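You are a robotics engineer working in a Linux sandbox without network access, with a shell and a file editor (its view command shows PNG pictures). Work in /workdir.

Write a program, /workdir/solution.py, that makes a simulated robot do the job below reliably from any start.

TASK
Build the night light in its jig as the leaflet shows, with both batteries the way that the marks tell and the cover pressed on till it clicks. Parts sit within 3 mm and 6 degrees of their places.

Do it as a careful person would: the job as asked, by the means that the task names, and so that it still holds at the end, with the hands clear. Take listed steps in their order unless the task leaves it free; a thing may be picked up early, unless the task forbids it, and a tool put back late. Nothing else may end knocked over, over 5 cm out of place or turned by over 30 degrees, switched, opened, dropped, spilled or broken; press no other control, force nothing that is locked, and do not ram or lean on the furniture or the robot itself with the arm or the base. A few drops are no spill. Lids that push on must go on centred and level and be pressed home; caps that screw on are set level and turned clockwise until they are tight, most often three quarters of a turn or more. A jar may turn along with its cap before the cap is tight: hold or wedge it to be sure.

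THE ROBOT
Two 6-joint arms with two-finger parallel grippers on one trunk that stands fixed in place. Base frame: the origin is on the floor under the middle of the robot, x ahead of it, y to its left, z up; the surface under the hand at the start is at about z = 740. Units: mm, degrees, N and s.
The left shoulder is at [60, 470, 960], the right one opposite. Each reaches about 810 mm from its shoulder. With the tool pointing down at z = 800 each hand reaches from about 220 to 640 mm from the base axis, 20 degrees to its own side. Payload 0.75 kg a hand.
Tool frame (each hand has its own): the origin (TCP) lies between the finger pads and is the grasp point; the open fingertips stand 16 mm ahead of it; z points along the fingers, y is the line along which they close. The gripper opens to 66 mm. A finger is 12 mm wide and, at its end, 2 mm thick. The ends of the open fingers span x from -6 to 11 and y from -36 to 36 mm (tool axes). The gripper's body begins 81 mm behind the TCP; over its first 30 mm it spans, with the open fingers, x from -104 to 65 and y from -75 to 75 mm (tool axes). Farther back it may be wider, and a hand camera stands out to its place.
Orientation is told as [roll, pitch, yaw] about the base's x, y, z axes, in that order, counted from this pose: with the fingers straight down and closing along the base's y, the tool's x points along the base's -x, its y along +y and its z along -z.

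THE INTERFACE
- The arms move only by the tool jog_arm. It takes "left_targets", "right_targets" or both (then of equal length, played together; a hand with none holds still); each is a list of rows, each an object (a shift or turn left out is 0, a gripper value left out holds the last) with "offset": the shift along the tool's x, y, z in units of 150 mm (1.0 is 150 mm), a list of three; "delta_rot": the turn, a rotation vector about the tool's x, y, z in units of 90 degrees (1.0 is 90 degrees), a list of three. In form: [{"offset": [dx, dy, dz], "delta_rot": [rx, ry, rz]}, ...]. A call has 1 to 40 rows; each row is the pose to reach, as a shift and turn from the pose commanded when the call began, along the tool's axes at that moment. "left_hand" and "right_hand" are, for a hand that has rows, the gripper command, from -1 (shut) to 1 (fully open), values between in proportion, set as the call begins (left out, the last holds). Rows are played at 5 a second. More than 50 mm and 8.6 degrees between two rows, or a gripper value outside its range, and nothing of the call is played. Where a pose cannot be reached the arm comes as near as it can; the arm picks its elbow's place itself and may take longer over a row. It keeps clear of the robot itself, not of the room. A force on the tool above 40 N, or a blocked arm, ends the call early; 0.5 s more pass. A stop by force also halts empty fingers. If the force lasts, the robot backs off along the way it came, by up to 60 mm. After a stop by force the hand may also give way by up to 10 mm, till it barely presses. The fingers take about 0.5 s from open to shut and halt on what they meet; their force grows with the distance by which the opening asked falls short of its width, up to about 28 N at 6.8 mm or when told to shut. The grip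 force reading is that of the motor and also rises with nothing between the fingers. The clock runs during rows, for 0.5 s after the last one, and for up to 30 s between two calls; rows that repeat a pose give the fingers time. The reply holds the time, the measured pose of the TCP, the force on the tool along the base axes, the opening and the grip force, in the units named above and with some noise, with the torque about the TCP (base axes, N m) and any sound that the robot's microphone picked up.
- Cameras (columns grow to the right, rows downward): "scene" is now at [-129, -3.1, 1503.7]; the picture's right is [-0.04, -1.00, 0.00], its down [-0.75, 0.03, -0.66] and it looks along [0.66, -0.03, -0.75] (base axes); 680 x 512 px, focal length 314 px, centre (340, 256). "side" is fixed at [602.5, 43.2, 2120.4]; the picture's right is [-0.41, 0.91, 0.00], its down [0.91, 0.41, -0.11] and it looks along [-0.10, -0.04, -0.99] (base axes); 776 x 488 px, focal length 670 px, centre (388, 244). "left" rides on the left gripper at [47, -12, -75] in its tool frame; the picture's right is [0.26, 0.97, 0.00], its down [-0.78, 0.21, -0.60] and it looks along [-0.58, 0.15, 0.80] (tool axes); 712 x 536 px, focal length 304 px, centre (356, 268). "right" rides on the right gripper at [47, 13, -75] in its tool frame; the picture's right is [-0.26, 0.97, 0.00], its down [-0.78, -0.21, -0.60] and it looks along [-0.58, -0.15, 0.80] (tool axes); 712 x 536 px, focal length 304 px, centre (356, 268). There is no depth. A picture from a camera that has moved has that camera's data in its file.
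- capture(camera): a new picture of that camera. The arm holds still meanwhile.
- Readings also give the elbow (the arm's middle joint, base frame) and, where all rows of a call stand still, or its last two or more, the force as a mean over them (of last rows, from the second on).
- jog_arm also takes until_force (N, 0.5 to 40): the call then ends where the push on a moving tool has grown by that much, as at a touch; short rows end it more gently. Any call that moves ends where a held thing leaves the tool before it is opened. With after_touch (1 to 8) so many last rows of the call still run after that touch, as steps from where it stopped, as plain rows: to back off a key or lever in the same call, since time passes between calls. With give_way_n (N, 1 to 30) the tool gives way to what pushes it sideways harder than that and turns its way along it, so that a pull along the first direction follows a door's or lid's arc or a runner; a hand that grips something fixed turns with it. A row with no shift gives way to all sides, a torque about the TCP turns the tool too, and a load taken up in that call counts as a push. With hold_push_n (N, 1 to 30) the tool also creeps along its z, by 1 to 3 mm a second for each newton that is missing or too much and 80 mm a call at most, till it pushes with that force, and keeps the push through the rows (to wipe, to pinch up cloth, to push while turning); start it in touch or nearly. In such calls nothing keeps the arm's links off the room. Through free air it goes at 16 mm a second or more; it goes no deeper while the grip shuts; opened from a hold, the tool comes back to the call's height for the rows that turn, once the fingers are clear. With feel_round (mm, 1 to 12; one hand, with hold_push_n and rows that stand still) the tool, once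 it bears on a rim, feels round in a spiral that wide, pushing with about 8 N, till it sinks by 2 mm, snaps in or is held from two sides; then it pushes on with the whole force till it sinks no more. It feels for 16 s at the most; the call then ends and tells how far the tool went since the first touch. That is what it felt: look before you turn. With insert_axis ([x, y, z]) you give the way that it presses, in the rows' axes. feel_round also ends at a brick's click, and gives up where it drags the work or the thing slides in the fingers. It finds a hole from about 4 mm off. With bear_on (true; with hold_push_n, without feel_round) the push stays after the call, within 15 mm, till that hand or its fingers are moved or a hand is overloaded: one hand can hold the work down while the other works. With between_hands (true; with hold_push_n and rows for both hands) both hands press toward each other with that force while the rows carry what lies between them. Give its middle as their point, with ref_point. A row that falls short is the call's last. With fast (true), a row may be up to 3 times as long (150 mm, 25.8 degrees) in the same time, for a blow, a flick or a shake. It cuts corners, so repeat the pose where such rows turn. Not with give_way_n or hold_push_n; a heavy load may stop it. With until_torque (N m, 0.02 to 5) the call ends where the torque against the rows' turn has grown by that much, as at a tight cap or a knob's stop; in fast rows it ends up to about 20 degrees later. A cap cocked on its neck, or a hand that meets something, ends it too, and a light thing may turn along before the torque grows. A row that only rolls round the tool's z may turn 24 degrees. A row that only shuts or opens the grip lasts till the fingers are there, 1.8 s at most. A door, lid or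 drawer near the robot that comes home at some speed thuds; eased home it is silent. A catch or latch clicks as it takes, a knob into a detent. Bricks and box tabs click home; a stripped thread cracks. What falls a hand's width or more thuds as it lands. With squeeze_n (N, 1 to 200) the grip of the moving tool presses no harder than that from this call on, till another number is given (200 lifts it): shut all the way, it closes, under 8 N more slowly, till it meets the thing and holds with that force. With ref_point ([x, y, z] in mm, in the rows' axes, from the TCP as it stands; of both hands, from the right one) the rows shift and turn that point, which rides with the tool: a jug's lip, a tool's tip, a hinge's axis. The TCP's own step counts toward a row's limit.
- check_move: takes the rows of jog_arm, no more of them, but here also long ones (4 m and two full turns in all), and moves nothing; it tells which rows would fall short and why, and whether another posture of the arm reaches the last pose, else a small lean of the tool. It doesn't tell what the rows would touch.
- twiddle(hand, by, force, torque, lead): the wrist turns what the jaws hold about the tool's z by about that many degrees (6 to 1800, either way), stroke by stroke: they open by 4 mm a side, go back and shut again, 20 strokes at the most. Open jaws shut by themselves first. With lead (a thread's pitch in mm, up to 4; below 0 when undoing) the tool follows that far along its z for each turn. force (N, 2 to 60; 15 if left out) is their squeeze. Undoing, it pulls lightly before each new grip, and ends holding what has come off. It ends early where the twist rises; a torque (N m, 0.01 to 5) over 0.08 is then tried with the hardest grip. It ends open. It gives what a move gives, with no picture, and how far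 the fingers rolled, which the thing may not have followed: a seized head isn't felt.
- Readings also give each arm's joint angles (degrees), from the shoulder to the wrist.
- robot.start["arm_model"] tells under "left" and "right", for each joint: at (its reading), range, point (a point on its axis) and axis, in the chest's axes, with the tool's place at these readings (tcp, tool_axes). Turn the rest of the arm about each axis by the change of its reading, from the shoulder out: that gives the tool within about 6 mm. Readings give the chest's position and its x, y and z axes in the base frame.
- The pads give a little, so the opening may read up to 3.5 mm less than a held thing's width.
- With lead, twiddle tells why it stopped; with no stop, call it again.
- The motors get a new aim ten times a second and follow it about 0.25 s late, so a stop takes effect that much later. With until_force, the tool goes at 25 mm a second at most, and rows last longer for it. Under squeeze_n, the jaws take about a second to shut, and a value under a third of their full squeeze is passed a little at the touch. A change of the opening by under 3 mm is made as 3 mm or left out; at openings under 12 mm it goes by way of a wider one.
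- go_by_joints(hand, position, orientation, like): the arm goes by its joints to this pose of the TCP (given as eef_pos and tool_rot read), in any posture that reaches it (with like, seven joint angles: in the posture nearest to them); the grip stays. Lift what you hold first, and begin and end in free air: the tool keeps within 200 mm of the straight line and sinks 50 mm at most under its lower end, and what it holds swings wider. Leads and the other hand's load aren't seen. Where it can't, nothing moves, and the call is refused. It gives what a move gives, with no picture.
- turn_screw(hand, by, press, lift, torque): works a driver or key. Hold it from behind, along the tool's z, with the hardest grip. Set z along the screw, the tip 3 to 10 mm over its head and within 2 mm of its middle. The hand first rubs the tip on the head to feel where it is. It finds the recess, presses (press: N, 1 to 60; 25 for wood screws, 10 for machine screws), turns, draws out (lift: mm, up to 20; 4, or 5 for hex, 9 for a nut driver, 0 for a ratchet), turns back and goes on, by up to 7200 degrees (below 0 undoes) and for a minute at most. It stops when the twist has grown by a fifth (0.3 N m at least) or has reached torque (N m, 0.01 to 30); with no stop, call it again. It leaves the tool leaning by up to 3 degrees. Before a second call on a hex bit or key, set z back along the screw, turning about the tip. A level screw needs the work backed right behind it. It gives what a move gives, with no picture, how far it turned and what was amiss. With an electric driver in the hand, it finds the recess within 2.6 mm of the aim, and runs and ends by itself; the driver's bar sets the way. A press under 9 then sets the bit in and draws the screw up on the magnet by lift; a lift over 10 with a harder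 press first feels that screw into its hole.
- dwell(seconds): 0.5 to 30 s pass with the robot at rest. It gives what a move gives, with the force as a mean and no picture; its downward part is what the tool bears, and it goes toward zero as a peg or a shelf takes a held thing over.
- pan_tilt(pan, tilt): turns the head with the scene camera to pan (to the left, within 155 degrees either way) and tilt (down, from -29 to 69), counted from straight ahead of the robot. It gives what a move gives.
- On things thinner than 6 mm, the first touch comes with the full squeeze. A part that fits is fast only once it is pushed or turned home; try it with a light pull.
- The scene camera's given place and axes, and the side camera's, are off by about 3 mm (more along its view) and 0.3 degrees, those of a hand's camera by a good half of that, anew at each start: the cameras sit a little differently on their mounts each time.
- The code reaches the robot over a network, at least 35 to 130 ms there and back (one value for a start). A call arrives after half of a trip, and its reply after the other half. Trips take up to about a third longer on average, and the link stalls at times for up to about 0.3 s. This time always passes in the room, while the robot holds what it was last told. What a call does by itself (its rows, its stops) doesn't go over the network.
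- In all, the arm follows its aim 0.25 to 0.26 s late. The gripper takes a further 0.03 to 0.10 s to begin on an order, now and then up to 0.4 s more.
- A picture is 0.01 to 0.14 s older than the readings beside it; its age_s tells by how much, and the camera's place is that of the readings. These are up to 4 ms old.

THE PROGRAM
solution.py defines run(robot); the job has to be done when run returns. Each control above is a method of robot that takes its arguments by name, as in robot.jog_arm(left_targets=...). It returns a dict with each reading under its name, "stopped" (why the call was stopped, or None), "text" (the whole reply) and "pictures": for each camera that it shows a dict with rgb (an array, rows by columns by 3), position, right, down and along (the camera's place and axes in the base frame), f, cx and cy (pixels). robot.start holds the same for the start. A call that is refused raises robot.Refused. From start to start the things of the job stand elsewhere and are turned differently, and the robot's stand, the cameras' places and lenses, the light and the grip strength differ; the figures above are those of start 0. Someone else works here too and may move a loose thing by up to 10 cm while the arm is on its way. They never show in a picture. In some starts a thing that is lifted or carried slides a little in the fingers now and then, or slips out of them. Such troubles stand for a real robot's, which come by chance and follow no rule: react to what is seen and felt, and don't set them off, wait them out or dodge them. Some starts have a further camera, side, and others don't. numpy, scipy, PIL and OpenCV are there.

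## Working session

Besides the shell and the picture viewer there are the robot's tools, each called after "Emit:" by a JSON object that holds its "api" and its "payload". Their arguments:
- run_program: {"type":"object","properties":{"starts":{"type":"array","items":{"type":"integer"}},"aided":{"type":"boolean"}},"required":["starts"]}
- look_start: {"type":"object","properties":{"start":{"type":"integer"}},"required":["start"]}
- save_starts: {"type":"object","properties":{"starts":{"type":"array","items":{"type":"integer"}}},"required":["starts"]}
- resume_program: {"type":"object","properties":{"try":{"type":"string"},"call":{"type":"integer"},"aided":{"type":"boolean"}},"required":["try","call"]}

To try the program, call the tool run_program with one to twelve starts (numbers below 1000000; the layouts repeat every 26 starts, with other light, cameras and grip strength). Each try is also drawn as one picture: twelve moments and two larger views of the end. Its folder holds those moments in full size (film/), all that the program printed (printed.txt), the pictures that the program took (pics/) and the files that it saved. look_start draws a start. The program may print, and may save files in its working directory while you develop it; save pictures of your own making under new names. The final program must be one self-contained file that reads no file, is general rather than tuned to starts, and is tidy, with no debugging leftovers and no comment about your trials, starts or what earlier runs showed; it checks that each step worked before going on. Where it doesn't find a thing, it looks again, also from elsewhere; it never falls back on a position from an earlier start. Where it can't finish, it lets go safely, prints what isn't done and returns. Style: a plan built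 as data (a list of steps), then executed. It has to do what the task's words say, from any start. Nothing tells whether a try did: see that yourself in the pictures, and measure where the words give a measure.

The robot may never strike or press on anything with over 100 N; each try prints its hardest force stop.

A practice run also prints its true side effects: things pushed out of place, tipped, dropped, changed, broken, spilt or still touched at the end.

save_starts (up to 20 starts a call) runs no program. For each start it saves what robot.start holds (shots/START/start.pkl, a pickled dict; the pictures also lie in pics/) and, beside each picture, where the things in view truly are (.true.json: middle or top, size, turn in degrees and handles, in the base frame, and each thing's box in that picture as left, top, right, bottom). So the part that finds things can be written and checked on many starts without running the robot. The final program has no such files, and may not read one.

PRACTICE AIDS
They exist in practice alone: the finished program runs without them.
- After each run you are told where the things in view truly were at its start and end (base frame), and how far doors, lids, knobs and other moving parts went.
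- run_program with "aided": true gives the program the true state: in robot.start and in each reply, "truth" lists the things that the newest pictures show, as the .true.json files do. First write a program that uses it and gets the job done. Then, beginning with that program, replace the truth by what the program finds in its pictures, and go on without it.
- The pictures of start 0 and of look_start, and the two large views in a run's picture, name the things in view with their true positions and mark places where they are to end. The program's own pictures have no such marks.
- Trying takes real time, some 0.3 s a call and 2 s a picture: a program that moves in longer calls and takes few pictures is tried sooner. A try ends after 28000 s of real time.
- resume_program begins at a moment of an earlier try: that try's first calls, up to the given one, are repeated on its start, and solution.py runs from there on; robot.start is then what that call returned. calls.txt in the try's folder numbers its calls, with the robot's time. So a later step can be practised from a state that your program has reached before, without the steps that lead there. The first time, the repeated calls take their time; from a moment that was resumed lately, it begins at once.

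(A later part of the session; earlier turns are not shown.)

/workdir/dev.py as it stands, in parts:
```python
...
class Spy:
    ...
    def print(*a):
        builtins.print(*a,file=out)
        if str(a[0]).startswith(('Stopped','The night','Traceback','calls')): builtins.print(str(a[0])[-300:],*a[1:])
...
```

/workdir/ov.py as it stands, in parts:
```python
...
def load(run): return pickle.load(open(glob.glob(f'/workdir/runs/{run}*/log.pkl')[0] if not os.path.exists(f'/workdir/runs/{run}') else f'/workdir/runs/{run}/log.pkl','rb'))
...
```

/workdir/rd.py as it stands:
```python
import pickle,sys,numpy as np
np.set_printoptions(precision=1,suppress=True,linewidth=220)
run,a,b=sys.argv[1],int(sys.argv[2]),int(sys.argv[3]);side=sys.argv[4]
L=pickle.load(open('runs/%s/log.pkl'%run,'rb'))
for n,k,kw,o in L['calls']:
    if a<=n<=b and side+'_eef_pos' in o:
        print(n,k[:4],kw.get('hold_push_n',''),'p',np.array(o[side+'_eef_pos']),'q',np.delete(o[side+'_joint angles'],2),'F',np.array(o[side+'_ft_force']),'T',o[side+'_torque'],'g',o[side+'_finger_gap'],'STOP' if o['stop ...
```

```bash
cd /workdir && wc -l src/*.py && cat src/i_builder.py
```

```text
  188 src/a_geom.py
  173 src/b_things.py
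  197 src/c_vision.py
  227 src/d_arms.py
  101 src/e_belief.py
  246 src/f_eyes.py
  275 src/g_planner.py
   90 src/h_hands.py
  373 src/i_builder.py
 1870 total


# ---------------------------------------------------------------- the job

SEATS = {**{name: ("jig", placed(bay, 0, 25)) for name, bay in zip(BATTERIES, BAYS)},
         "light bar": ("jig", placed(0, 0, 33)), "cover": ("jig", placed(0, 0, 13.8)),
         **{name: ("cover", placed(0, y, 42.4 - TAB_DEPTH)) for name, y in zip(PANES, (-12, 0, 12))}}
IN_SEAT = spread(0.5, 0.5, 0.3, 0.3, 0.2, 0.3)
LOOSE_PARTS = ("cover", "light bar") + BATTERIES
HEAD_POSES = ((0, 49), (18, 42), (-18, 42))
JIG_VIEWS = (((0.5, -0.6, -1), 260), ((0.7, -0.2, -0.9), 200), ((0.2, -0.5, -1), 170))
SCAN_SPOTS = ((400, 120), (400, 340), (640, 340), (640, 120))
FEELERS = [(0, 0)] * 3 + [(0, 0.6), (0, -0.6), (0.8, 0), (-0.8, 0), (0, 1.1), (0, -1.1), (0, 0)]
ROUNDS = 20


class Builder:
    """The actions of the plan. Each does what is next for its aim, and returns True once it has checked that."""

    def __init__(self, robot):
        self.arms = Arms(robot)
        self.kinds, self.belief = make_kinds(), Belief(self.arms)
        self.eyes = Eyes(self.arms, self.belief, self.kinds)
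        self.planner = Planner(self.eyes)
        self.hands = Hands(self.planner)
        self.seats, self.reds = dict(SEATS), np.zeros(len(BAYS))
        self.carry, self.last_side, self.clicked, self.presses = None, "left", set(), Counter()

    def carry_out(self, action, *details):
        """Repeats an action till it has worked; gives what went wrong last if it never does."""
        reason = "it would not stay in place"
        for _ in range(ROUNDS):
            try:
                self.steady()
                if action(self, *details):
                    return None
            except Trouble as trouble:
                reason = str(trouble)
                self.planner.shun(self.last_side)
        return reason

    def steady(self):
        """Takes up the arms again after a stop, and notices a part that has left the fingers."""
        for side in SIDES:
            if self.arms[side].aim is None:
                self.arms.relax(side)
        self.eyes.update()
        if self.carry and not self.gripped(self.carry):
            name = self.carry.name
            self.release(None)
            self.belief.loosen(name, loose_doubt(name))

    # -------------------------------- getting ready

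    def make_way(self):
        for side in sorted(SIDES, key=lambda side: -SIDES[side] * self.belief.pose(side)[1, 3]):
            self.arms.go(side, PARKED)
        return all(np.abs(self.arms[side].joints - PARKED).max() < 8 for side in SIDES)

    def survey(self, names):
        """Looks for things with the head camera, from several sides if need be."""
        for pan, tilt in HEAD_POSES:
            if missing := [name for name in names if name not in self.belief.local]:
                self.arms.call("pan_tilt", pan=pan, tilt=tilt)
                self.eyes.survey(missing)

    def take_stock(self):
        self.survey(FIXTURES + ("leaflet",) + LOOSE_PARTS)
        if any(name not in self.belief.local for name in FIXTURES):
            raise Trouble("the jig, the tray or the rack is not in sight")
        found = [name for name in BATTERIES if name in self.belief.local]
        for name, pose in zip(found, sorted(map(self.belief.pose, found), key=lambda pose: -pose[1, 3])):
            self.belief.put(name, pose, loose_doubt(name))
        return True

    def study_jig(self, side):
        """Learns an arm's errors from pictures of its own fingers and of the jig, and reads the marks in the bays."""
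        for gap in (44, 66):
            self.hands.grip(side, gap)
            self.eyes.track(self.eyes.capture(side), side, f"{side} hand")
        sightings = 0
        for towards, distance in JIG_VIEWS:
            if sightings < 2 or np.abs(self.reds).min() < 0.15:
                self.hands.watch(side, apply(self.belief.pose("jig"), 18 * Z), towards * np.array([1, SIDES[side], 1]), distance)
                if self.eyes.look(side, "jig"):
                    sightings += 1
                    self.reds += [self.eyes.redness(side, bay + MARK_REACH) - self.eyes.redness(side, bay - MARK_REACH)
                                  for bay in BAYS]
        self.hands.park(side)
        if sightings < 2 or np.abs(self.reds).min() < 0.15:
            raise Trouble("the jig and its marks could not be made out")
        for name, red in zip(BATTERIES, self.reds):
            self.seats[name] = "jig", SEATS[name][1] @ swing(2, 0 if red > 0 else 180)
        return True

    # -------------------------------- finding a part

    def look_down(self, point, distance, lean=0.3):
        """Takes the camera of a near hand over a point; gives that hand."""
        side = self.last_side if abs(point[1]) < 60 else "left" if point[1] > 0 else "right"
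        outward = unit((point - SHOULDER * [1, SIDES[side], 1]) * [1, 1, 0])
        self.hands.watch(side, point, lean * outward - Z, distance)
        return side

    def inspect(self, name):
        """Looks at a part from close by, and checks that its loose neighbours still lie where they did."""
        if name not in self.belief.local:
            return False
        if name in PANES:
            side = self.look_down(apply(self.belief.pose(name), 45 * Z), 190, 0.9)
            return self.eyes.look(side, "cover", name)
        side = self.look_down(self.belief.pose(name)[:3, 3], 180)
        seen = self.eyes.look(side, name)
        for other in LOOSE_PARTS:
            if other != name and other in self.belief.local and self.belief.parent[other] is None:
                pose = self.belief.pose(other)
                if self.eyes.track(self.eyes.view, side, other) is False and not self.eyes.search(side, other):
                    self.belief.put(other, pose, loose_doubt(other))
        return seen or self.eyes.search(side, name) and self.eyes.look(side, name)

    def guesses(self, name):
        """Puts a missing part at one likely place after another: a pane in its slots, others where the cameras find them."""
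        if name in PANES:
            for base, place in (("rack", self.eyes.slots[name]), self.seats[name]):
                self.belief.put(name, place, IN_SLOT, base)
                yield
            return
        self.eyes.forget(name)
        self.survey((name,))
        yield
        for sign, (x, y) in product(SIDES.values(), SCAN_SPOTS):
            side = self.look_down(np.array([x, sign * y, TABLE_TOP]), 300)
            self.eyes.look(side)
            self.eyes.search(side, name)
            yield

    def locate(self, name):
        on_jig = name in self.belief.local and self.belief.parent[name] == "jig"
        if not (on_jig and self.look_both("jig", name) or self.inspect(name)):
            self.withdraw()
            if not any(self.inspect(name) for _ in self.guesses(name)):
                raise Trouble(f"the {name} is nowhere to be seen")

    def look_both(self, base, name):
        """Tracks a part and what it is set on, first with the watching hand; tells whether either camera saw it."""
        return any([self.eyes.look(side, base, name) for side in (OTHER[self.last_side], self.last_side)])

    def target(self, base, place):
        return self.belief.pose(base) @ place

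    def misfit(self, name, goal):
        """How far the worse end of a part lies over a pose, and how far beside it."""
        ends = np.outer((-1, 1), self.kinds[name].hull[-1].corners[:, 0].max() * X)
        here, there = apply(self.belief.pose(name), ends), apply(goal, ends)
        offsets = min([here - there, here - there[::-1]][:1 + self.kinds[name].two_ended], key=np.linalg.norm)
        return offsets[:, 2].max(), np.linalg.norm(offsets[:, :2], axis=1).max()

    # -------------------------------- handling a part

    def gripped(self, carry):
        return carry.width - min(5, 0.7 * carry.width) < self.arms[carry.side].gap < 1.05 * carry.width + 4.5

    def line_up(self, side, node, goal, rises, look):
        """Comes down toward a goal in stages, and looks before each."""
        for rise in rises:
            look()
            self.hands.come(side, node, raised(goal(), rise))
            self.hands.trim(side, node, goal(), 0.7)

    def reach(self, side, name, grip, gap, rises):
        """Brings the fingers down to a pose on a part that lies still. A pane shows only its edge, so its slot is watched."""
        hand, planned = f"{side} hand", self.belief.pose(name)

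        def goal():
            return self.belief.pose(name) @ grip

        def look():
            if name in PANES:
                self.eyes.look(side, self.belief.parent[name])
            elif self.eyes.look(side, name) is False or max(apart(planned, self.belief.pose(name))) > 8:
                self.hands.rise(side, 25)
                raise Trouble(f"the {name} is not where it was")

        self.last_side = side
        self.hands.grip(side, gap)
        self.hands.travel(side, self.hands.posture_for(side, hand, raised(goal(), self.kinds[name].headroom)))
        self.line_up(side, hand, goal, rises, look)
        self.hands.come(side, hand, raised(goal(), 0.5), rises[-1] - 1)
        self.hands.sink(side, hand, goal())

    def pick(self, carry):
        name, side, headroom = carry.name, carry.side, self.kinds[carry.name].headroom
        self.reach(side, name, carry.stance @ carry.grip, carry.opening, (headroom - 9, headroom - 9, 6))
        self.hands.grip(side, 0)
        if not self.gripped(carry):
            self.hands.grip(side, carry.opening)
            self.hands.rise(side, headroom)
            self.belief.loosen(name, loose_doubt(name))
            raise Trouble(f"the fingers missed the {name}")
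        self.carry, self.presses[name] = carry, 0
        self.eyes.take_hold(side, name, np.abs(np.round(carry.grip[:3, 1])))
        self.hands.rise(side, headroom)

    def release(self, parent):
        """Opens the fingers and draws them off; the part is then taken to rest on the parent."""
        carry = self.carry
        self.hands.grip(carry.side, release_gap(max(carry.width, self.arms[carry.side].gap)))
        self.belief.hang(carry.name, parent, LET_GO)
        self.carry = None
        self.hands.rise(carry.side, self.kinds[carry.name].headroom)

    def bring(self):
        """Carries the part in the hand over its place; gives the stance in which it is to be put there."""
        name, side, target = self.carry.name, self.carry.side, self.target(self.carry.base, self.carry.place)
        put = self.planner.put(self.carry, target)
        if not put:
            raise Trouble(f"the {name} can't be put down as it is held")
        self.hands.travel(side, self.hands.posture_for(side, name, raised(target @ put[1], self.kinds[name].headroom)))
        self.belief.loosen(name, pad_doubt(self.belief.local[name], SLID) / 4)
        return put[1]

    def lay_down(self):
        name, side, goal = self.carry.name, self.carry.side, self.carry.place @ self.bring()
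        self.line_up(side, name, lambda: goal, (12,), lambda: self.eyes.look(side, name))
        self.hands.come(side, name, raised(goal, 2))
        self.hands.sink(side, name, raised(goal, -8))
        self.release(None)

    def insert(self):
        """Sets the part in the hand lightly on its place, again and again till the guides have it, and lets it go."""
        name, side, base = self.carry.name, self.carry.side, self.carry.base
        kind, stance, clicks = self.kinds[name], self.bring(), self.arms.clicks

        def goal():
            return self.target(base, self.carry.place) @ stance

        def look():
            if not self.look_both(base, name) and base != "rack":
                self.belief.loosen(name, pad_doubt(self.belief.local[name], SLID))
                raise Trouble(f"the {name} can't be seen in the hand")

        avoid = [shape for rise in (0, kind.headroom) for shape in
                 self.planner.arm_as_obstacle(side, self.hands.posture_for(side, name, raised(goal(), rise)))]
        self.hands.watch(OTHER[side], goal()[:3, 3] + kind.entry * Z, np.array([0.35, SIDES[side], -0.75]), 200, avoid)
        self.line_up(side, name, goal, (kind.headroom - 9, kind.entry + 7), look)
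        look()
        for x, y in FEELERS:
            aim = goal() @ frame((x, y, 0))
            self.hands.come(side, name, raised(aim, kind.entry - 3))
            self.hands.sink(side, name, aim)
            if self.arms.clicks > clicks:
                break
            self.hands.trim(side, name, aim, 0.4)
            self.belief.loosen(f"{side} hand", HAND_PLAY)
            self.belief.loosen(name, pad_doubt(self.belief.local[name], PINCHED) / 2)
            look()
            if self.misfit(name, goal())[0] < kind.caught:
                break
        else:
            raise Trouble(f"the {name} does not go into its place")
        if kind.forces and (self.arms.clicks > clicks or self.arms.push_till_click(side, kind.forces[0])):
            self.clicked.add(name)
        self.release(base)

    def set_aside(self):
        """Gives the part in the hand another place to go to: a pane's slot in the rack, or a free part of the table."""
        carry = self.carry
        if carry.name in PANES:
            carry.base, carry.place = self.seats[carry.name] if carry.base == "rack" else ("rack", self.eyes.slots[carry.name])
        else:
            carry.base, carry.place = None, self.planner.nearest_rest(carry)

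    def deliver(self):
        """Puts the part in the hand where it is bound. After a setback it is lifted clear, and after two set aside."""
        carry = self.carry
        try:
            self.insert() if carry.base else self.lay_down()
        except Trouble:
            self.steady()
            if self.carry:
                over, beside = self.misfit(carry.name, self.target(carry.base, carry.place))
                if beside < 30 and over < self.kinds[carry.name].headroom:
                    self.hands.rise(carry.side, self.kinds[carry.name].headroom - over)
                carry.setbacks += 1
                if carry.setbacks % 2 == 0:
                    self.set_aside()
            raise

    def press(self, name):
        """Presses a part home with the fingertips."""
        self.presses[name] += 1
        if touch := self.planner.touch(name, self.last_side):
            side, grip, gap = touch
            clicks = self.arms.clicks
            self.reach(side, name, grip, gap, (16, 8))
            if self.arms.clicks > clicks or self.arms.push_till_click(side, self.kinds[name].forces[1]):
                self.clicked.add(name)
            self.hands.rise(side, self.kinds[name].headroom)
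            self.belief.loosen(name, 4 * LET_GO)

    def choose_carry(self, name):
        """The next carry for a part, or for another one that lies in its way."""
        if carry := self.planner.first_carry(name, self.target(*self.seats[name])):
            if carry.place is None:
                carry.base, carry.place = self.seats[name]
            return carry
        for other in LOOSE_PARTS:
            if other in self.belief.local and other not in (name, *self.eyes.fixed) and self.planner.in_the_way(name, other):
                self.locate(other)
                if carry := self.planner.relay(other, self.target(*self.seats[other])):
                    return carry
        raise Trouble(f"neither hand can take the {name} to its seat")

    def seat(self, name):
        """Takes a part one stage nearer to its seat. It is there once it has clicked or is seen there."""
        kind, (base, place) = self.kinds[name], self.seats[name]
        if self.carry:
            self.deliver()
            return False
        if name not in self.clicked:
            self.locate(name)
            over, beside = self.misfit(name, self.target(base, place))
            if kind.forces and over < kind.caught and beside < 3.5 and self.presses[name] < 2:
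                self.press(name)
                return False
            if over > (1.5 if kind.forces else 3) or beside > 3.5:
                self.pick(self.choose_carry(name))
                return False
        self.belief.put(name, place, IN_SLOT if name in PANES else IN_SEAT, base)
        self.eyes.fixed.add(name)
        return True

    # -------------------------------- ending

    def put_away(self):
        if self.carry:
            if self.carry.base not in (None, "rack"):
                self.set_aside()
            self.deliver()
        return not self.carry

    def let_down(self):
        """Lowers what is still in the hand till something bears it, and lets it go."""
        if self.carry:
            pose = self.belief.pose(self.carry.name)
            self.hands.sink(self.carry.side, self.carry.name, raised(pose, TABLE_TOP - pose[2, 3]))
            self.release(None)
        return True

    def withdraw(self):
        for side in (OTHER[self.last_side], self.last_side):
            self.hands.park(side)
        return True


PLAN = [("move the arms out of the head camera's view", Builder.make_way),
        ("find the things on the table", Builder.take_stock),
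        ("study the jig with the left hand", Builder.study_jig, "left"),
        ("study the jig with the right hand", Builder.study_jig, "right"),
        *[(f"fit the {name}", Builder.seat, name) for name in SEATS],
        ("take the hands clear", Builder.withdraw)]
RETREAT = [Builder.put_away, Builder.let_down, Builder.withdraw]


def run(robot):
    builder = Builder(robot)
    for index, (_, action, *details) in enumerate(PLAN):
        if reason := builder.carry_out(action, *details):
            for last_action in RETREAT:
                builder.carry_out(last_action)
            print(f"Stopped because {reason}. Not done: " + "; ".join(step[0] for step in PLAN[index:]))
            return
    print("The night light is built.")
```

```bash
cd /workdir && ls runs/022_start43 | head -30; python rd.py 022_start43 286 306 right; python - <<'E'
import pickle,numpy as np
L=pickle.load(open('runs/022_start43/log.pkl','rb'))
print(L.keys(), L['looks'][99].keys() if isinstance(L['looks'][99],dict) else type(L['looks'][99]))
E
```

```text
calls.txt
dev.txt
film
film.png
log.pkl
pics
printed.txt
solution.py
288 jog_  p [ 546.5 -122.7  866. ] q [23.3 44.2 70.5 50.4 55.2 88.6] F [1.9 0.5 3.9] T [-0.02, 0.12, 0.0] g 12.8  
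289 jog_  p [ 544.5 -123.8  913.3] q [23.3 40.  68.5 47.1 59.6 94.6] F [ 0.  -0.2 -5.3] T [0.1, -0.09, -0.01] g 12.8  
290 jog_  p [ 505.8 -161.8  920.4] q [28.6 22.8 92.3 27.8 38.  51.7] F [ 2.3 -0.8  3.2] T [-0.06, 0.14, -0.01] g 12.8  
291 jog_  p [ 504.4 -160.9  918.6] q [28.6 23.  92.4 28.2 38.3 51.2] F [-0.9 -1.7  3.1] T [-0.02, -0.09, -0.1] g 66.0  
293 jog_  p [ 504.7 -161.   918.1] q [28.6 23.  92.5 28.2 38.  51.2] F [1.9 0.  2.3] T [-0.02, 0.16, 0.05] g 20.6  
294 jog_  p [ 538.3 -124.3  913. ] q [23.7 38.9 70.3 46.8 58.9 94.8] F [-9.  -3.6  0.6] T [-0.04, -0.08, 0.03] g 20.6  
296 jog_  p [ 537.5 -122.7  910.1] q [23.6 39.2 70.6 48.  58.7 94. ] F [1.5 0.6 3. ] T [-0.08, 0.1, 0.04] g 20.6  
298 jog_  p [ 537.6 -122.8  907.7] q [23.6 39.5 70.5 47.8 58.8 94.3] F [-4.8 -1.4  2.1] T [0.02, -0.02, -0.06] g 20.6  
300 jog_  p [ 538.7 -122.7  874.6] q [23.6 42.2 72.4 50.3 55.4 90. ] F [1.2 1.  3.4] T [-0.04, 0.12, 0.03] g 20.6  
301 jog_  p [ 538.2 -122.8  867.9] q [23.6 42.8 72.7 50.7 54.9 89.3] F [2.6 1.2 2.6] T [-0.02, 0.11, 0.03] g 20.6  
302 jog_  p [ 538.9 -122.7  866.5] q [23.6 42.9 72.7 50.9 54.7 89.1] F [0.1 0.6 3.6] T [-0.04, 0.08, 0.06] g 20.6  
303 jog_  p [ 541.6 -123.8  866.8] q [23.4 42.9 72.7 51.  54.2 88.6] F [0.1 0.4 2.4] T [0.06, -0.09, 0.11] g 2.0  
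304 jog_  p [ 538.1 -126.   912.1] q [23.3 38.9 70.6 47.4 59.3 94.7] F [ 0.1 -0.6 -5.1] T [0.06, -0.1, -0.02] g 1.8  
305 jog_  p [ 542.5 -124.5  916.8] q [23.3 39.2 69.4 47.2 59.3 94.1] F [-10.9  -4.6   0.4] T [0.05, 0.1, -0.07] g 1.8  
306 jog_  p [ 542.6 -124.5  916.9] q [23.3 39.2 69.3 47.2 59.3 94.1] F [-9.7 -4.1  1. ] T [0.03, 0.09, -0.1] g 1.8  
dict_keys(['looks', 'calls']) dict_keys(['n', 'side', 'pic', 'before', 'truth', 'tracked', 'after'])
```

```bash
cd /workdir && cat src/b_things.py src/f_eyes.py
```

```text
# ---------------------------------------------------------------- the things of the job
# Each has x along its length, -y to its front and z up from its underside (a battery: from its axis).

TABLE_TOP = 740.0
WORK_AREA = (250, 900, -520, 560)


@dataclass
class Kind:
    solids: list            # what the cameras see
    hull: list              # what the arms keep clear of
    signs: tuple = ()       # for the search: (paint, whether it is there, points)
    yaws: tuple = ()        # the turns that the search tries
    pitch: float = 8.0      # the search's grid
    blur: float = 0.0       # detail finer than this is averaged for the search
    level: float = 0.0      # its usual height over the table
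    holds: tuple = ()       # where the fingertips may go: (along, height, turn about z, width, cost)
    margins: tuple = ()     # how much wider than that the fingers may open: (mm, cost)
    slants: tuple = ()      # how the hand may be rolled against it for a whole carry: (degrees, cost)
    picks: tuple = ()       # how the hand may be turned against it at a pick: (poses, costs)
    puts: tuple = ()        # how it may be turned against its seat at a put
    two_ended: bool = True  # whether it is the same when turned end for end
    echoes: tuple = ()      # shifts that lay most of its pattern on itself
    entry: float = 0.0      # how far over its seat it first meets the guides
    caught: float = 0.0     # how far over its seat the guides surely have it
    headroom: float = 0.0   # the rise that frees it from its seat, and the open fingers from it
    presses: tuple = ()     # like holds: where the fingertips may press it home
    forces: tuple = ()      # the forces to try for that, through the grip and then with the fingertips


def grid(xs, ys, z):
    return np.array(list(product(xs, ys, [z])), float)


def around(length, width, z):
    """Points on the four sides of a rectangle."""
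    shares = np.linspace(-0.4, 0.4, 4)
    return np.vstack([grid(shares * length, (-width / 2, width / 2), z),
                      grid((-length / 2, length / 2), shares * width, z)])


def either_way(angles):
    return [(0, 0.0)] + [(sign * angle, cost) for angle, cost in angles for sign in (-1, 1)]


def stances(rolls=(), ends=((0, 0.0),), pivot=0.0, edge=0.0):
    """Turns end for end, and rolls about the length at the height pivot, each as (degrees, cost).

    They lift the part so that a point which lies edge to its side does not sink.
    """
    poses, costs = [], []
    for (end, end_cost), (roll, roll_cost) in product(ends, either_way(rolls)):
        poses.append(placed(0, 0, pivot + edge * np.sin(np.radians(abs(roll))), end) @ swing(0, roll) @ frame(-pivot * Z))
        costs.append(end_cost + roll_cost)
    return np.array(poses), np.array(costs)


def jig_kind():
    rim = [box(0, side * 36.73, 209.5, 16.25, 0, 12, "wood") for side in (-1, 1)]
    rim += [box(side * 95.13, 0, 19.25, 57.2, 0, 12, "wood") for side in (-1, 1)]
    chassis = [box(0, 0, 157, 43, 4, 18, "black")]
    chassis += [prism(circle(x, 0, radius), 2, 18, top, "black")
                for x in (-68, 68) for radius, top in ((5, 33), (1.9, 41.5))]
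    chassis += [box(x, 0, 5.5, 13, 18, 29, "unknown", False) for x in (-57.8, 0, 57.8)]
    chassis += [box(x, y, 6, 3, 18, 25, "black", False) for x in (-48, -10, 10, 48) for y in (-8.8, 8.8)]
    signs = (("black", True, grid(np.linspace(-72, 72, 8), (-19, 19), 15)),
             ("wood", True, around(190, 74, 12)), ("wood", False, around(236, 116, 6)))
    return Kind(rim + [box(0, 0, 171, 57.2, 4, 12, "black")] + chassis,
                [box(0, 0, 210, 90, 0, 12, "wood")] + chassis, signs, FACING_ROBOT, 5)


def tray_kind():
    board = [box(0, 0, 199.5, 229.4, 0, 8, "wood")]
    fittings = [box(x, 0, 8, 40, 8, 16, "wood", False) for x in (-40, 40)]
    fittings += [box(x, y, 6, 4, 8, 13, "wood", False) for x in (-63, -26, 26, 63) for y in (-84, -65)]
    signs = (("wood", True, around(180, 210, 8)), ("wood", False, around(222, 254, 4)))
    return Kind(board + fittings, board + fittings, signs, FACING_ROBOT, 6)


def rack_kind():
    board = [box(0, 0, 140, 179.5, 0, 17.7, "wood")]
    signs = (("wood", True, np.vstack([around(128, 160, 18), grid((-40, 0, 40), (-80, -72), 18)])),
             ("wood", False, around(170, 212, 6)), ("black", False, grid((-40, 0, 40), (-40, 0, 40), 18)))
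    return Kind(board, board, signs, FACING_ROBOT, 6)


def leaflet_kind():
    def on_sheet(points):
        return np.array([(u, 0.446 * v, 0.895 * v) for u, v in points])
    stand = [prism([(-4, 0), (130, 270), (140, 270), (196, 0)], 0, -213, 213, "unknown", False)]
    ink = [(-170, 234), (-135, 222), (-100, 210), (-20, 222), (25, 208), (135, 210), (-150, 148), (-115, 138),
           (0, 120), (0, 152), (135, 120), (135, 148), (-133, 32), (-133, 62), (-15, 44), (18, 30), (3, 75),
           (85, 48), (135, 48), (185, 48)]
    blank = [(u, v) for u in (-186, -82, -50, 52, 88, 184) for v in (118, 150)]
    blank += [(u, v) for u in (-180, -90, -50, 52) for v in (30, 60)] + [(u, 290) for u in (20, 100, 180)]
    return Kind(stand, stand, (("paper", False, on_sheet(ink)), ("paper", True, on_sheet(blank))), FACING_ROBOT)


def battery_kind():
    solids = [prism(circle(0, 0, 7, 24), 0, -25, 9, "cell"), prism(circle(0, 0, 7, 24), 0, 9, 24, "white"),
              prism(circle(0, 0, 6.4), 0, -25.02, -24.98, "unknown", False)]
    signs = (("cell", True, grid(np.linspace(-21, 5, 7), (-2, 2), 3)),
             ("cell", False, np.vstack([grid((-18, -8, 2), (-13, 13), 0), grid((-33, 17), (-3, 3), 0)])))
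    holds = [(x, z, 0, 14, (x / 9) ** 2 + cost) for x in range(-16, 17, 4) for z, cost in ((-4.8, 0), (-3, 1.5))]
    holds += [(0, z, 90, 50, 3 + cost) for z, cost in ((-4.8, 0), (-3, 0.5))]
    rolls = ((6, 0.3), (12, 1.0), (18, 3), (25, 8), (33, 14))
    return Kind(solids, [prism(circle(0, 0, 7.1, 16), 0, -25, 25, "cell")], signs, tuple(range(0, 360, 10)), 2.5,
                level=7, holds=holds, margins=((11, 0), (6, 1.5)), picks=stances(rolls, edge=2),
                puts=stances(rolls, edge=7), two_ended=False, entry=11, caught=8, headroom=30,
                presses=[(x, 6.5, 0, 5, (x / 6) ** 2) for x in (-8, -4, 0, 4, 8)], forces=((6, 11), (8, 14, 22, 30)))


def bar_kind():
    body = [box(0, 0, 152, 36, 0, 7, "metal")]
    face = [mark(0, 0, 112.5, 32.2, 7, "white")]
    face += [mark((i - 3.5) * 13.72 - 0.4, j * 10.88, 8.1, 5.4, 7.03, "led") for i in range(8) for j in (-1, 0, 1)]
    face += [prism(circle(x, 0, 2.8), 2, 6.98, 7.02, "unknown") for x in (-68, 68)]
    signs = (("glow", True, grid(np.linspace(-46, 46, 7), (-7, 7), 7)), ("steel", True, grid((-66, 66), (-9, 0, 9), 7)),
             ("glow", False, around(134, 50, 7)))
    holds = [(x, z, 0, 36, (x / 32) ** 2 + cost) for x in range(-56, 57, 8) for z, cost in ((-2, 0), (1.5, 0.5))]
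    return Kind(body + face, body, signs, tuple(range(-180, 0, 6)), 4, blur=3.5, level=14, holds=holds,
                margins=((11, 0), (6, 1)), slants=((3, 1), (6, 5), (10, 12)), picks=stances(),
                puts=stances(((2, 2), (4, 9)), ((0, 0), (180, 3)), edge=18), echoes=(13.72 * X, 10.88 * Y),
                entry=9, caught=4, headroom=28)


def cover_kind():
    body = [box(0, 0, 170, 56, 0, 42.4, "brown")]
    slots = [mark(0, y, 91.7, 4, 42.4, "slot") for y in (-12, 0, 12)]
    signs = (("brown", True, grid(np.linspace(-74, 74, 8), (-20, 20), 40)),
             ("brown", False, np.vstack([around(236, 130, 22), around(210, 104, 22)])))
    holds = [(x, z, 0, 56, (x / 36) ** 2 + cost) for x in range(-72, 73, 12) for z, cost in ((20, 0), (27, 0.7), (34, 3))]
    presses = [(x, 42.4, yaw, 12 / np.cos(np.radians(yaw)) - 1, (x / 15) ** 2 + cost)
               for x in range(-30, 31, 10) for yaw, cost in either_way(((22, 0.5), (45, 1.5)))]
    return Kind(body + slots, body, signs, tuple(range(0, 180, 6)), 6, level=3, holds=holds, margins=((10, 0),),
                slants=((4, 1.5), (8, 6), (13, 12), (18, 20), (23, 32)), picks=stances(),
                puts=stances(((2, 2), (4, 9)), ((0, 0), (180, 0)), edge=28), echoes=(12 * Y,),
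                entry=4.2, caught=3.2, headroom=48,
                presses=presses, forces=((10, 17, 24, 30), (16, 24, 30, 30)))


def pane_kind(top_edge, paint):
    """A pane from its upper outline, counted from the shoulders over its tab."""
    top_edge = np.array(top_edge, float) + [0, TAB_DEPTH]
    solids = [prism(np.vstack([[[60, TAB_DEPTH], [-60, TAB_DEPTH]], top_edge]), 1, -1.5, 1.5, paint),
              prism([(-45, 0), (45, 0), (45, TAB_DEPTH), (-45, TAB_DEPTH)], 1, -1.5, 1.5, paint)]
    holds = [(x, np.interp(x, *top_edge.T) - depth, 0, 3, (x / 30) ** 2 + (40 - depth) / 25)
             for x in range(-50, 51, 10) for depth in (16, 24, 32, 40) if np.interp(x, *top_edge.T) - depth > 22]
    return Kind(solids, solids, holds=holds, margins=((17, 0),), picks=stances(((2, 0.5), (4, 2), (6, 8)), pivot=6),
                puts=stances(((2, 2), (4, 8))), two_ended=False, entry=TAB_DEPTH, caught=7, headroom=50)


FACING_ROBOT = tuple(range(-126, -53, 3))
TAB_DEPTH = 12.0
BAYS = (-29, 29)
MARK_REACH, MARK_SIDE = 17.8, 14.7
BATTERIES = ("first battery", "second battery")
PANES = ("meadow pane", "mountain pane", "sun pane")
FIXTURES = ("jig", "tray", "rack")
RACK_SLOTS = [placed(0, y, 17.7 - TAB_DEPTH) for y in (-65, 0, 65)]
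ROOM = [box(600, 0, 1200, 1800, TABLE_TOP - 30, TABLE_TOP, "table", False),
        box(0, 0, 380, 1100, 0, 835, "unknown", False)]


def make_kinds():
    arc = np.radians(np.linspace(180, 0, 25))
    return {"jig": jig_kind(), "tray": tray_kind(), "rack": rack_kind(), "leaflet": leaflet_kind(),
            "light bar": bar_kind(), "cover": cover_kind(), **dict.fromkeys(BATTERIES, battery_kind()),
            "meadow pane": pane_kind([(x, 48.1 - 16.3 * (x / 60) ** 2) for x in range(-60, 61, 12)], "green"),
            "mountain pane": pane_kind([(-60, 42.5), (-14, 81.2), (0, 86.1), (14, 81.2), (60, 42.5)], "blue"),
            "sun pane": pane_kind(np.c_[60 * np.cos(arc), 64.2 + 60 * np.sin(arc)], "yellow")}


# ---------------------------------------------------------------- looking

FIXED = spread(9, 9, 0.7, 0.15, 0.15, 3)
IN_SLOT = spread(1, 0.6, 0.4, 3, 0.4, 0.6)
LET_GO = spread(1.5, 1, 1.5, 1.5, 2, 1)
NUDGED = spread(0.1, 0.1, 0.1, 0.2, 0.2, 0.1)
BENT = spread(3, 3, 3, 1, 1, 1)
PADS = frame((3, 0, 10))
PINCHED = spread(1, 0.4, 1, 1, 2, 0.7)
SLID = spread(4, 0.6, 4, 2, 8, 1.5)
FEW = 12


def loose_doubt(name):
    return spread(8, 8, 5, 0.1 if name in BATTERIES else 4, 10 if name in BATTERIES else 4, 9)


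def pad_doubt(hold, doubt):
    """Carries a doubt about a held part from the finger pads to the part's own frame."""
    lever = adjoint(inv(hold) @ PADS)
    return lever @ doubt @ lever.T


class Eyes:
    """Takes pictures and keeps the belief in step with them."""

    def __init__(self, arms, belief, kinds):
        self.arms, self.belief, self.kinds = arms, belief, kinds
        self.whites, self.mounts, self.votes, self.slots, self.fixed = {}, {}, {}, {}, set(FIXTURES)

    def known(self):
        return [name for name in self.kinds if name in self.belief.local]

    def in_hand(self, name):
        return self.belief.parent[name] in ("left hand", "right hand")

    def update(self):
        for side in SIDES:
            self.belief.follow(side, self.arms[side].joints)

    def capture(self, side):
        view = View(self.arms.picture(side), self.whites.get(side))
        self.whites[side], arm = view.white, self.arms[side]
        if side not in self.mounts:
            self.mounts[side] = inv(tool_at(side, arm.joints)) @ view.pose
            self.belief.put(f"{side} camera", self.mounts[side], MOUNT_ERROR, f"{side} hand")
        arm.joints = sharpen(side, arm.joints, view.pose @ inv(self.mounts[side]))
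        self.update()
        return view

    def scene(self, camera, side=None, without=()):
        """All that is known, as shapes and poses in the frame of a camera at that pose."""
        shapes = [(ROOM, np.eye(4))]
        shapes += [(self.kinds[name].solids, self.belief.pose(name)) for name in self.known() if name not in without]
        for owner in SIDES:
            if f"{owner} hand" not in without:
                fingers = finger_solids(round(2 * self.arms[owner].gap) / 2)
                shapes.append((fingers + GRIPPER_BODY * (owner != side), self.belief.pose(f"{owner} hand")))
        return [(solids, inv(camera) @ pose) for solids, pose in shapes]

    def fit(self, view, side, name):
        """The best match near where the belief has a thing, from several beginnings where that is vague."""
        camera, kind = f"{side} camera", self.kinds.get(name)
        solids = kind.solids if kind else finger_solids(round(2 * self.arms[side].gap) / 2)
        guess, doubt = self.belief.relative(camera, name), self.belief.relative_doubt(camera, name) + MODEL_ERROR
        match = partial(Fit, view, solids, guess, doubt, self.scene(self.belief.pose(camera), side, (name,)))
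        fits, best = [match(guess, 1)], partial(max, key=attrgetter("merit"))
        if fits[0].expected < FEW:
            return fits[0]
        if fits[0].share < 0.8:
            scale = np.repeat([1, np.radians(solids[0].radius)], 3)
            sizes, ways = np.linalg.eigh(doubt * np.outer(scale, scale))
            fits += [match(guess @ from_twist(sign * np.sqrt(size) * way / scale), 0.6)
                     for size, way in zip(sizes[3:], ways.T[3:]) if size > 2.5 ** 2 for sign in (-1.3, 1.3)]
        for echo in kind.echoes if kind else ():
            if unit(echo) @ doubt[:3, :3] @ unit(echo) > 1.5 ** 2:
                pose = best(fits).pose
                fits += [match(pose @ frame(sign * echo), 0.3) for sign in (-1, 1)]
        return best(fits)

    def suspect(self, side, name):
        """Which frame may have moved, and how much, when a thing is not quite where it should be."""
        if name in self.fixed or name not in self.kinds:
            return f"{side} hand", BENT
        return name, pad_doubt(self.belief.local[name], SLID) if self.in_hand(name) else loose_doubt(name)

    def track(self, view, side, name):
        """Refines a thing's pose. True if it was seen, False if it is missing, None if it is out of sight."""
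        camera = f"{side} camera"
        if np.linalg.norm(self.belief.relative(camera, name)[:3, 3]) > 420:
            return None
        movable = name in self.kinds and name not in self.fixed
        if movable:
            self.belief.loosen(name, pad_doubt(self.belief.local[name], NUDGED) if self.in_hand(name) else NUDGED)
        fit = self.fit(view, side, name)
        if fit.expected < FEW:
            return None
        if fit.share < 0.7 or fit.surprise > 3.5:
            doubt = self.belief.doubt.copy()
            self.belief.loosen(*self.suspect(side, name))
            second = self.fit(view, side, name)
            if second.share > 0.62 and second.count > (0.9 * fit.count if fit.surprise > 3.5 else 1.15 * fit.count + 4):
                fit = second
            else:
                self.belief.doubt = doubt
        if fit.share < 0.55 or fit.surprise > 5:
            return False
        self.belief.learn(camera, name, fit)
        if movable and self.belief.parent[name] is None:
            self.ground(name)
        return True

    def floor(self, name, pose):
        """The heights that a part's origin would have on each bit of the ground under and round it."""
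        corners = self.kinds[name].hull[0].corners
        (length, width, _), bottom = corners.max(0) + 5, corners[:, 2].min()
        eye = pose[:3, 3] + 3000 * Z
        rays = unit(apply(pose, grid(np.linspace(-length, length, 45), np.linspace(-width, width, 7), bottom)) - eye)
        others = [(self.kinds[other].hull, self.belief.pose(other)) for other in self.known()
                  if other != name and not self.in_hand(other)]
        return eye[2] + cast(others + [(ROOM, np.eye(4))], eye, rays)[0] * rays[:, 2] - bottom

    def ground(self, name):
        """Takes in that a loose thing lies flat, where all the ground round it is of one height."""
        pose = self.belief.pose(name)
        heights = self.floor(name, pose)
        flat = placed(*pose[:2, 3], heights.mean(), heading(pose))
        if np.ptp(heights) < 1.5 and max(apart(pose, flat)) < 6:
            self.belief.tell(None, name, flat, (99, 99, 0.4, 0.4, 0.4, 99))

    def settle(self, name, place, camera):
        """Slides a place that was found in a picture along the line of sight, till the part rests on the ground."""
        sight = place[:3, 3] - camera[:3, 3]
        rise = np.clip(np.percentile(self.floor(name, place), 94) - place[2, 3], -16, 30)
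        return frame(sight * rise / sight[2]) @ place

    def sample(self, view, side, name, points):
        """Tones at points of a thing; not a number where they are out of the picture or hidden by something else."""
        camera = self.belief.pose(f"{side} camera")
        seen = apply(inv(camera) @ self.belief.pose(name), points)
        depth = cast(self.scene(camera, side, (name,)), np.zeros(3), unit(seen))[0]
        visible = view.inside(view.project(seen)) & (depth > np.linalg.norm(seen, axis=1) - 12)
        return np.where(visible[:, None], tone(view.colours(view.project(seen))), np.nan)

    def whiter_end(self, view, side, name):
        """Above zero if a battery's white cap is at the end where the belief has it, below if at the other."""
        eye = self.belief.relative(name, f"{side} camera")[:3, 3]
        across = unit(np.cross(X, eye))
        merits = []
        for places in ((12, 15, 18, 21), (-28, -31, -34, -37)):
            axis = grid(places, (0,), 0)
            cap, flanks = (self.sample(view, side, name, np.vstack([axis + offset * across for offset in offsets]))
                           for offsets in ((-4, -2, 0, 2, 4), (-10, 10)))
            cap, flanks = cap[~np.isnan(cap[:, 0])], flanks[~np.isnan(flanks[:, 0])]
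            if len(cap) < 6 or len(flanks) < 2:
                return 0.0
            light, *hues = np.median(cap, 0)
            merits.append(light - flanks[:, 0].mean() - 5 * max(np.linalg.norm(hues) - 0.02, 0))
        return merits[0] - merits[1]

    def check_ends(self, view, side, name):
        """Swaps the ends of a battery in the belief if most pictures speak for that; its green part stays in place."""
        votes = self.votes.get(name, 0) + np.clip(self.whiter_end(view, side, name), -0.4, 0.4)
        self.votes[name] = min(abs(votes), 0.8)
        if votes < 0:
            self.belief.put(name, self.belief.local[name] @ placed(-16, 0, 0, 180), spread(2, 2, 2, 0.1, 3, 3),
                            self.belief.parent[name])
            self.track(view, side, name)

    def redness(self, side, x):
        """How red the chassis is, in the last picture, where a mark at x would be."""
        spots = np.vstack([grid(x + np.arange(-4, 4.1), y + np.arange(-4, 4.1), 18) for y in (-MARK_SIDE, MARK_SIDE)])
        reds = np.sort(np.nan_to_num(self.sample(self.view, side, "jig", spots)[:, 1]))
        return reds[-12:].mean()

    def look(self, side, *names):
        """Takes a picture and tracks the fixtures and these things; tells what track does for the last one."""
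        self.view, seen = self.capture(side), {}
        for name in dict.fromkeys(FIXTURES + names):
            seen[name] = self.track(self.view, side, name) if name in self.belief.local else None
            if seen[name] and name in BATTERIES and self.belief.pose(name)[2, 3] < TABLE_TOP + 18 and not self.in_hand(name):
                self.check_ends(self.view, side, name)
        return seen[names[-1]] if names else None

    def forget(self, name):
        self.belief.forget(name)
        self.votes.pop(name, None)

    def take_hold(self, side, name, across):
        """Takes in that the fingers have shut on a part across this axis of it: they centre it, and turn a thin one."""
        hold = self.belief.relative(f"{side} hand", name)
        if self.arms[side].gap < 20:
            axis = hold[:3, :3] @ across
            hold = PADS @ frame(axes=turn(np.degrees(np.cross(axis, Y) * np.sign(axis[1])))) @ inv(PADS) @ hold
        hold = hold @ frame(across * (inv(hold) @ PADS)[:3, 3])
        self.belief.put(name, hold, pad_doubt(hold, PINCHED), f"{side} hand")

    def hidden(self, view, camera, side, name):
        """The pixels that show the robot or another thing which could be taken for this one."""
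        width, height = view.size
        pixels = np.stack(np.meshgrid(np.arange(2, width, 4), np.arange(2, height, 4)), -1).astype(float)
        scene = self.scene(camera, side, (name,) if name in FIXTURES else (name, "tray", "jig"))[1:]
        depth = cast(scene, np.zeros(3), view.rays(pixels).reshape(-1, 3))[0].reshape(pixels.shape[:2])
        return cv2.resize(np.isfinite(depth).astype(np.uint8), (width, height), interpolation=cv2.INTER_NEAREST) > 0

    def survey(self, names):
        """Finds things roughly with the head camera."""
        view = View(self.arms.picture("scene"))
        self.update()
        for name in names:
            places = hunt(view, view.pose, self.kinds[name], self.hidden(view, view.pose, None, name))
            if places:
                self.belief.put(name, places[0][1], FIXED if name in FIXTURES else loose_doubt(name))
                if name == "rack":
                    self.sort_panes(view)

    def sort_panes(self, view):
        """Tells by their colours which pane stands in which slot of the rack."""
        slots = [self.belief.pose("rack") @ slot for slot in RACK_SLOTS]

        def misfit(name, slot):
            pane = self.kinds[name].solids[0]
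            points = grid((-30, -15, 15, 30), (0,), 0) + (0.72 * pane.corners[:, 2].max() - 6) * Z
            tones = tone(view.colours(view.project(apply(inv(view.pose) @ slot, points))))
            return np.minimum(mismatch(tones, pane.paint), 20).sum()

        order = min(permutations(PANES), key=lambda names: sum(map(misfit, names, slots)))
        self.slots = dict(zip(order, RACK_SLOTS))
        for name, slot in self.slots.items():
            self.belief.put(name, slot, IN_SLOT, "rack")

    def search(self, side, name):
        """Looks for a loose thing all over the last picture of a hand's camera; tells whether it is there."""
        camera, found = self.belief.pose(f"{side} camera"), []
        self.forget(name)
        for _, place in hunt(self.view, camera, self.kinds[name], self.hidden(self.view, camera, side, name)):
            self.belief.put(name, self.settle(name, place, camera), loose_doubt(name))
            fit = self.fit(self.view, side, name)
            if fit.share > 0.62 and fit.count > FEW:
                found.append((fit.merit, camera @ fit.pose))
        self.forget(name)
        if found:
            self.belief.put(name, max(found, key=itemgetter(0))[1], loose_doubt(name) / 4)
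        return bool(found)
```

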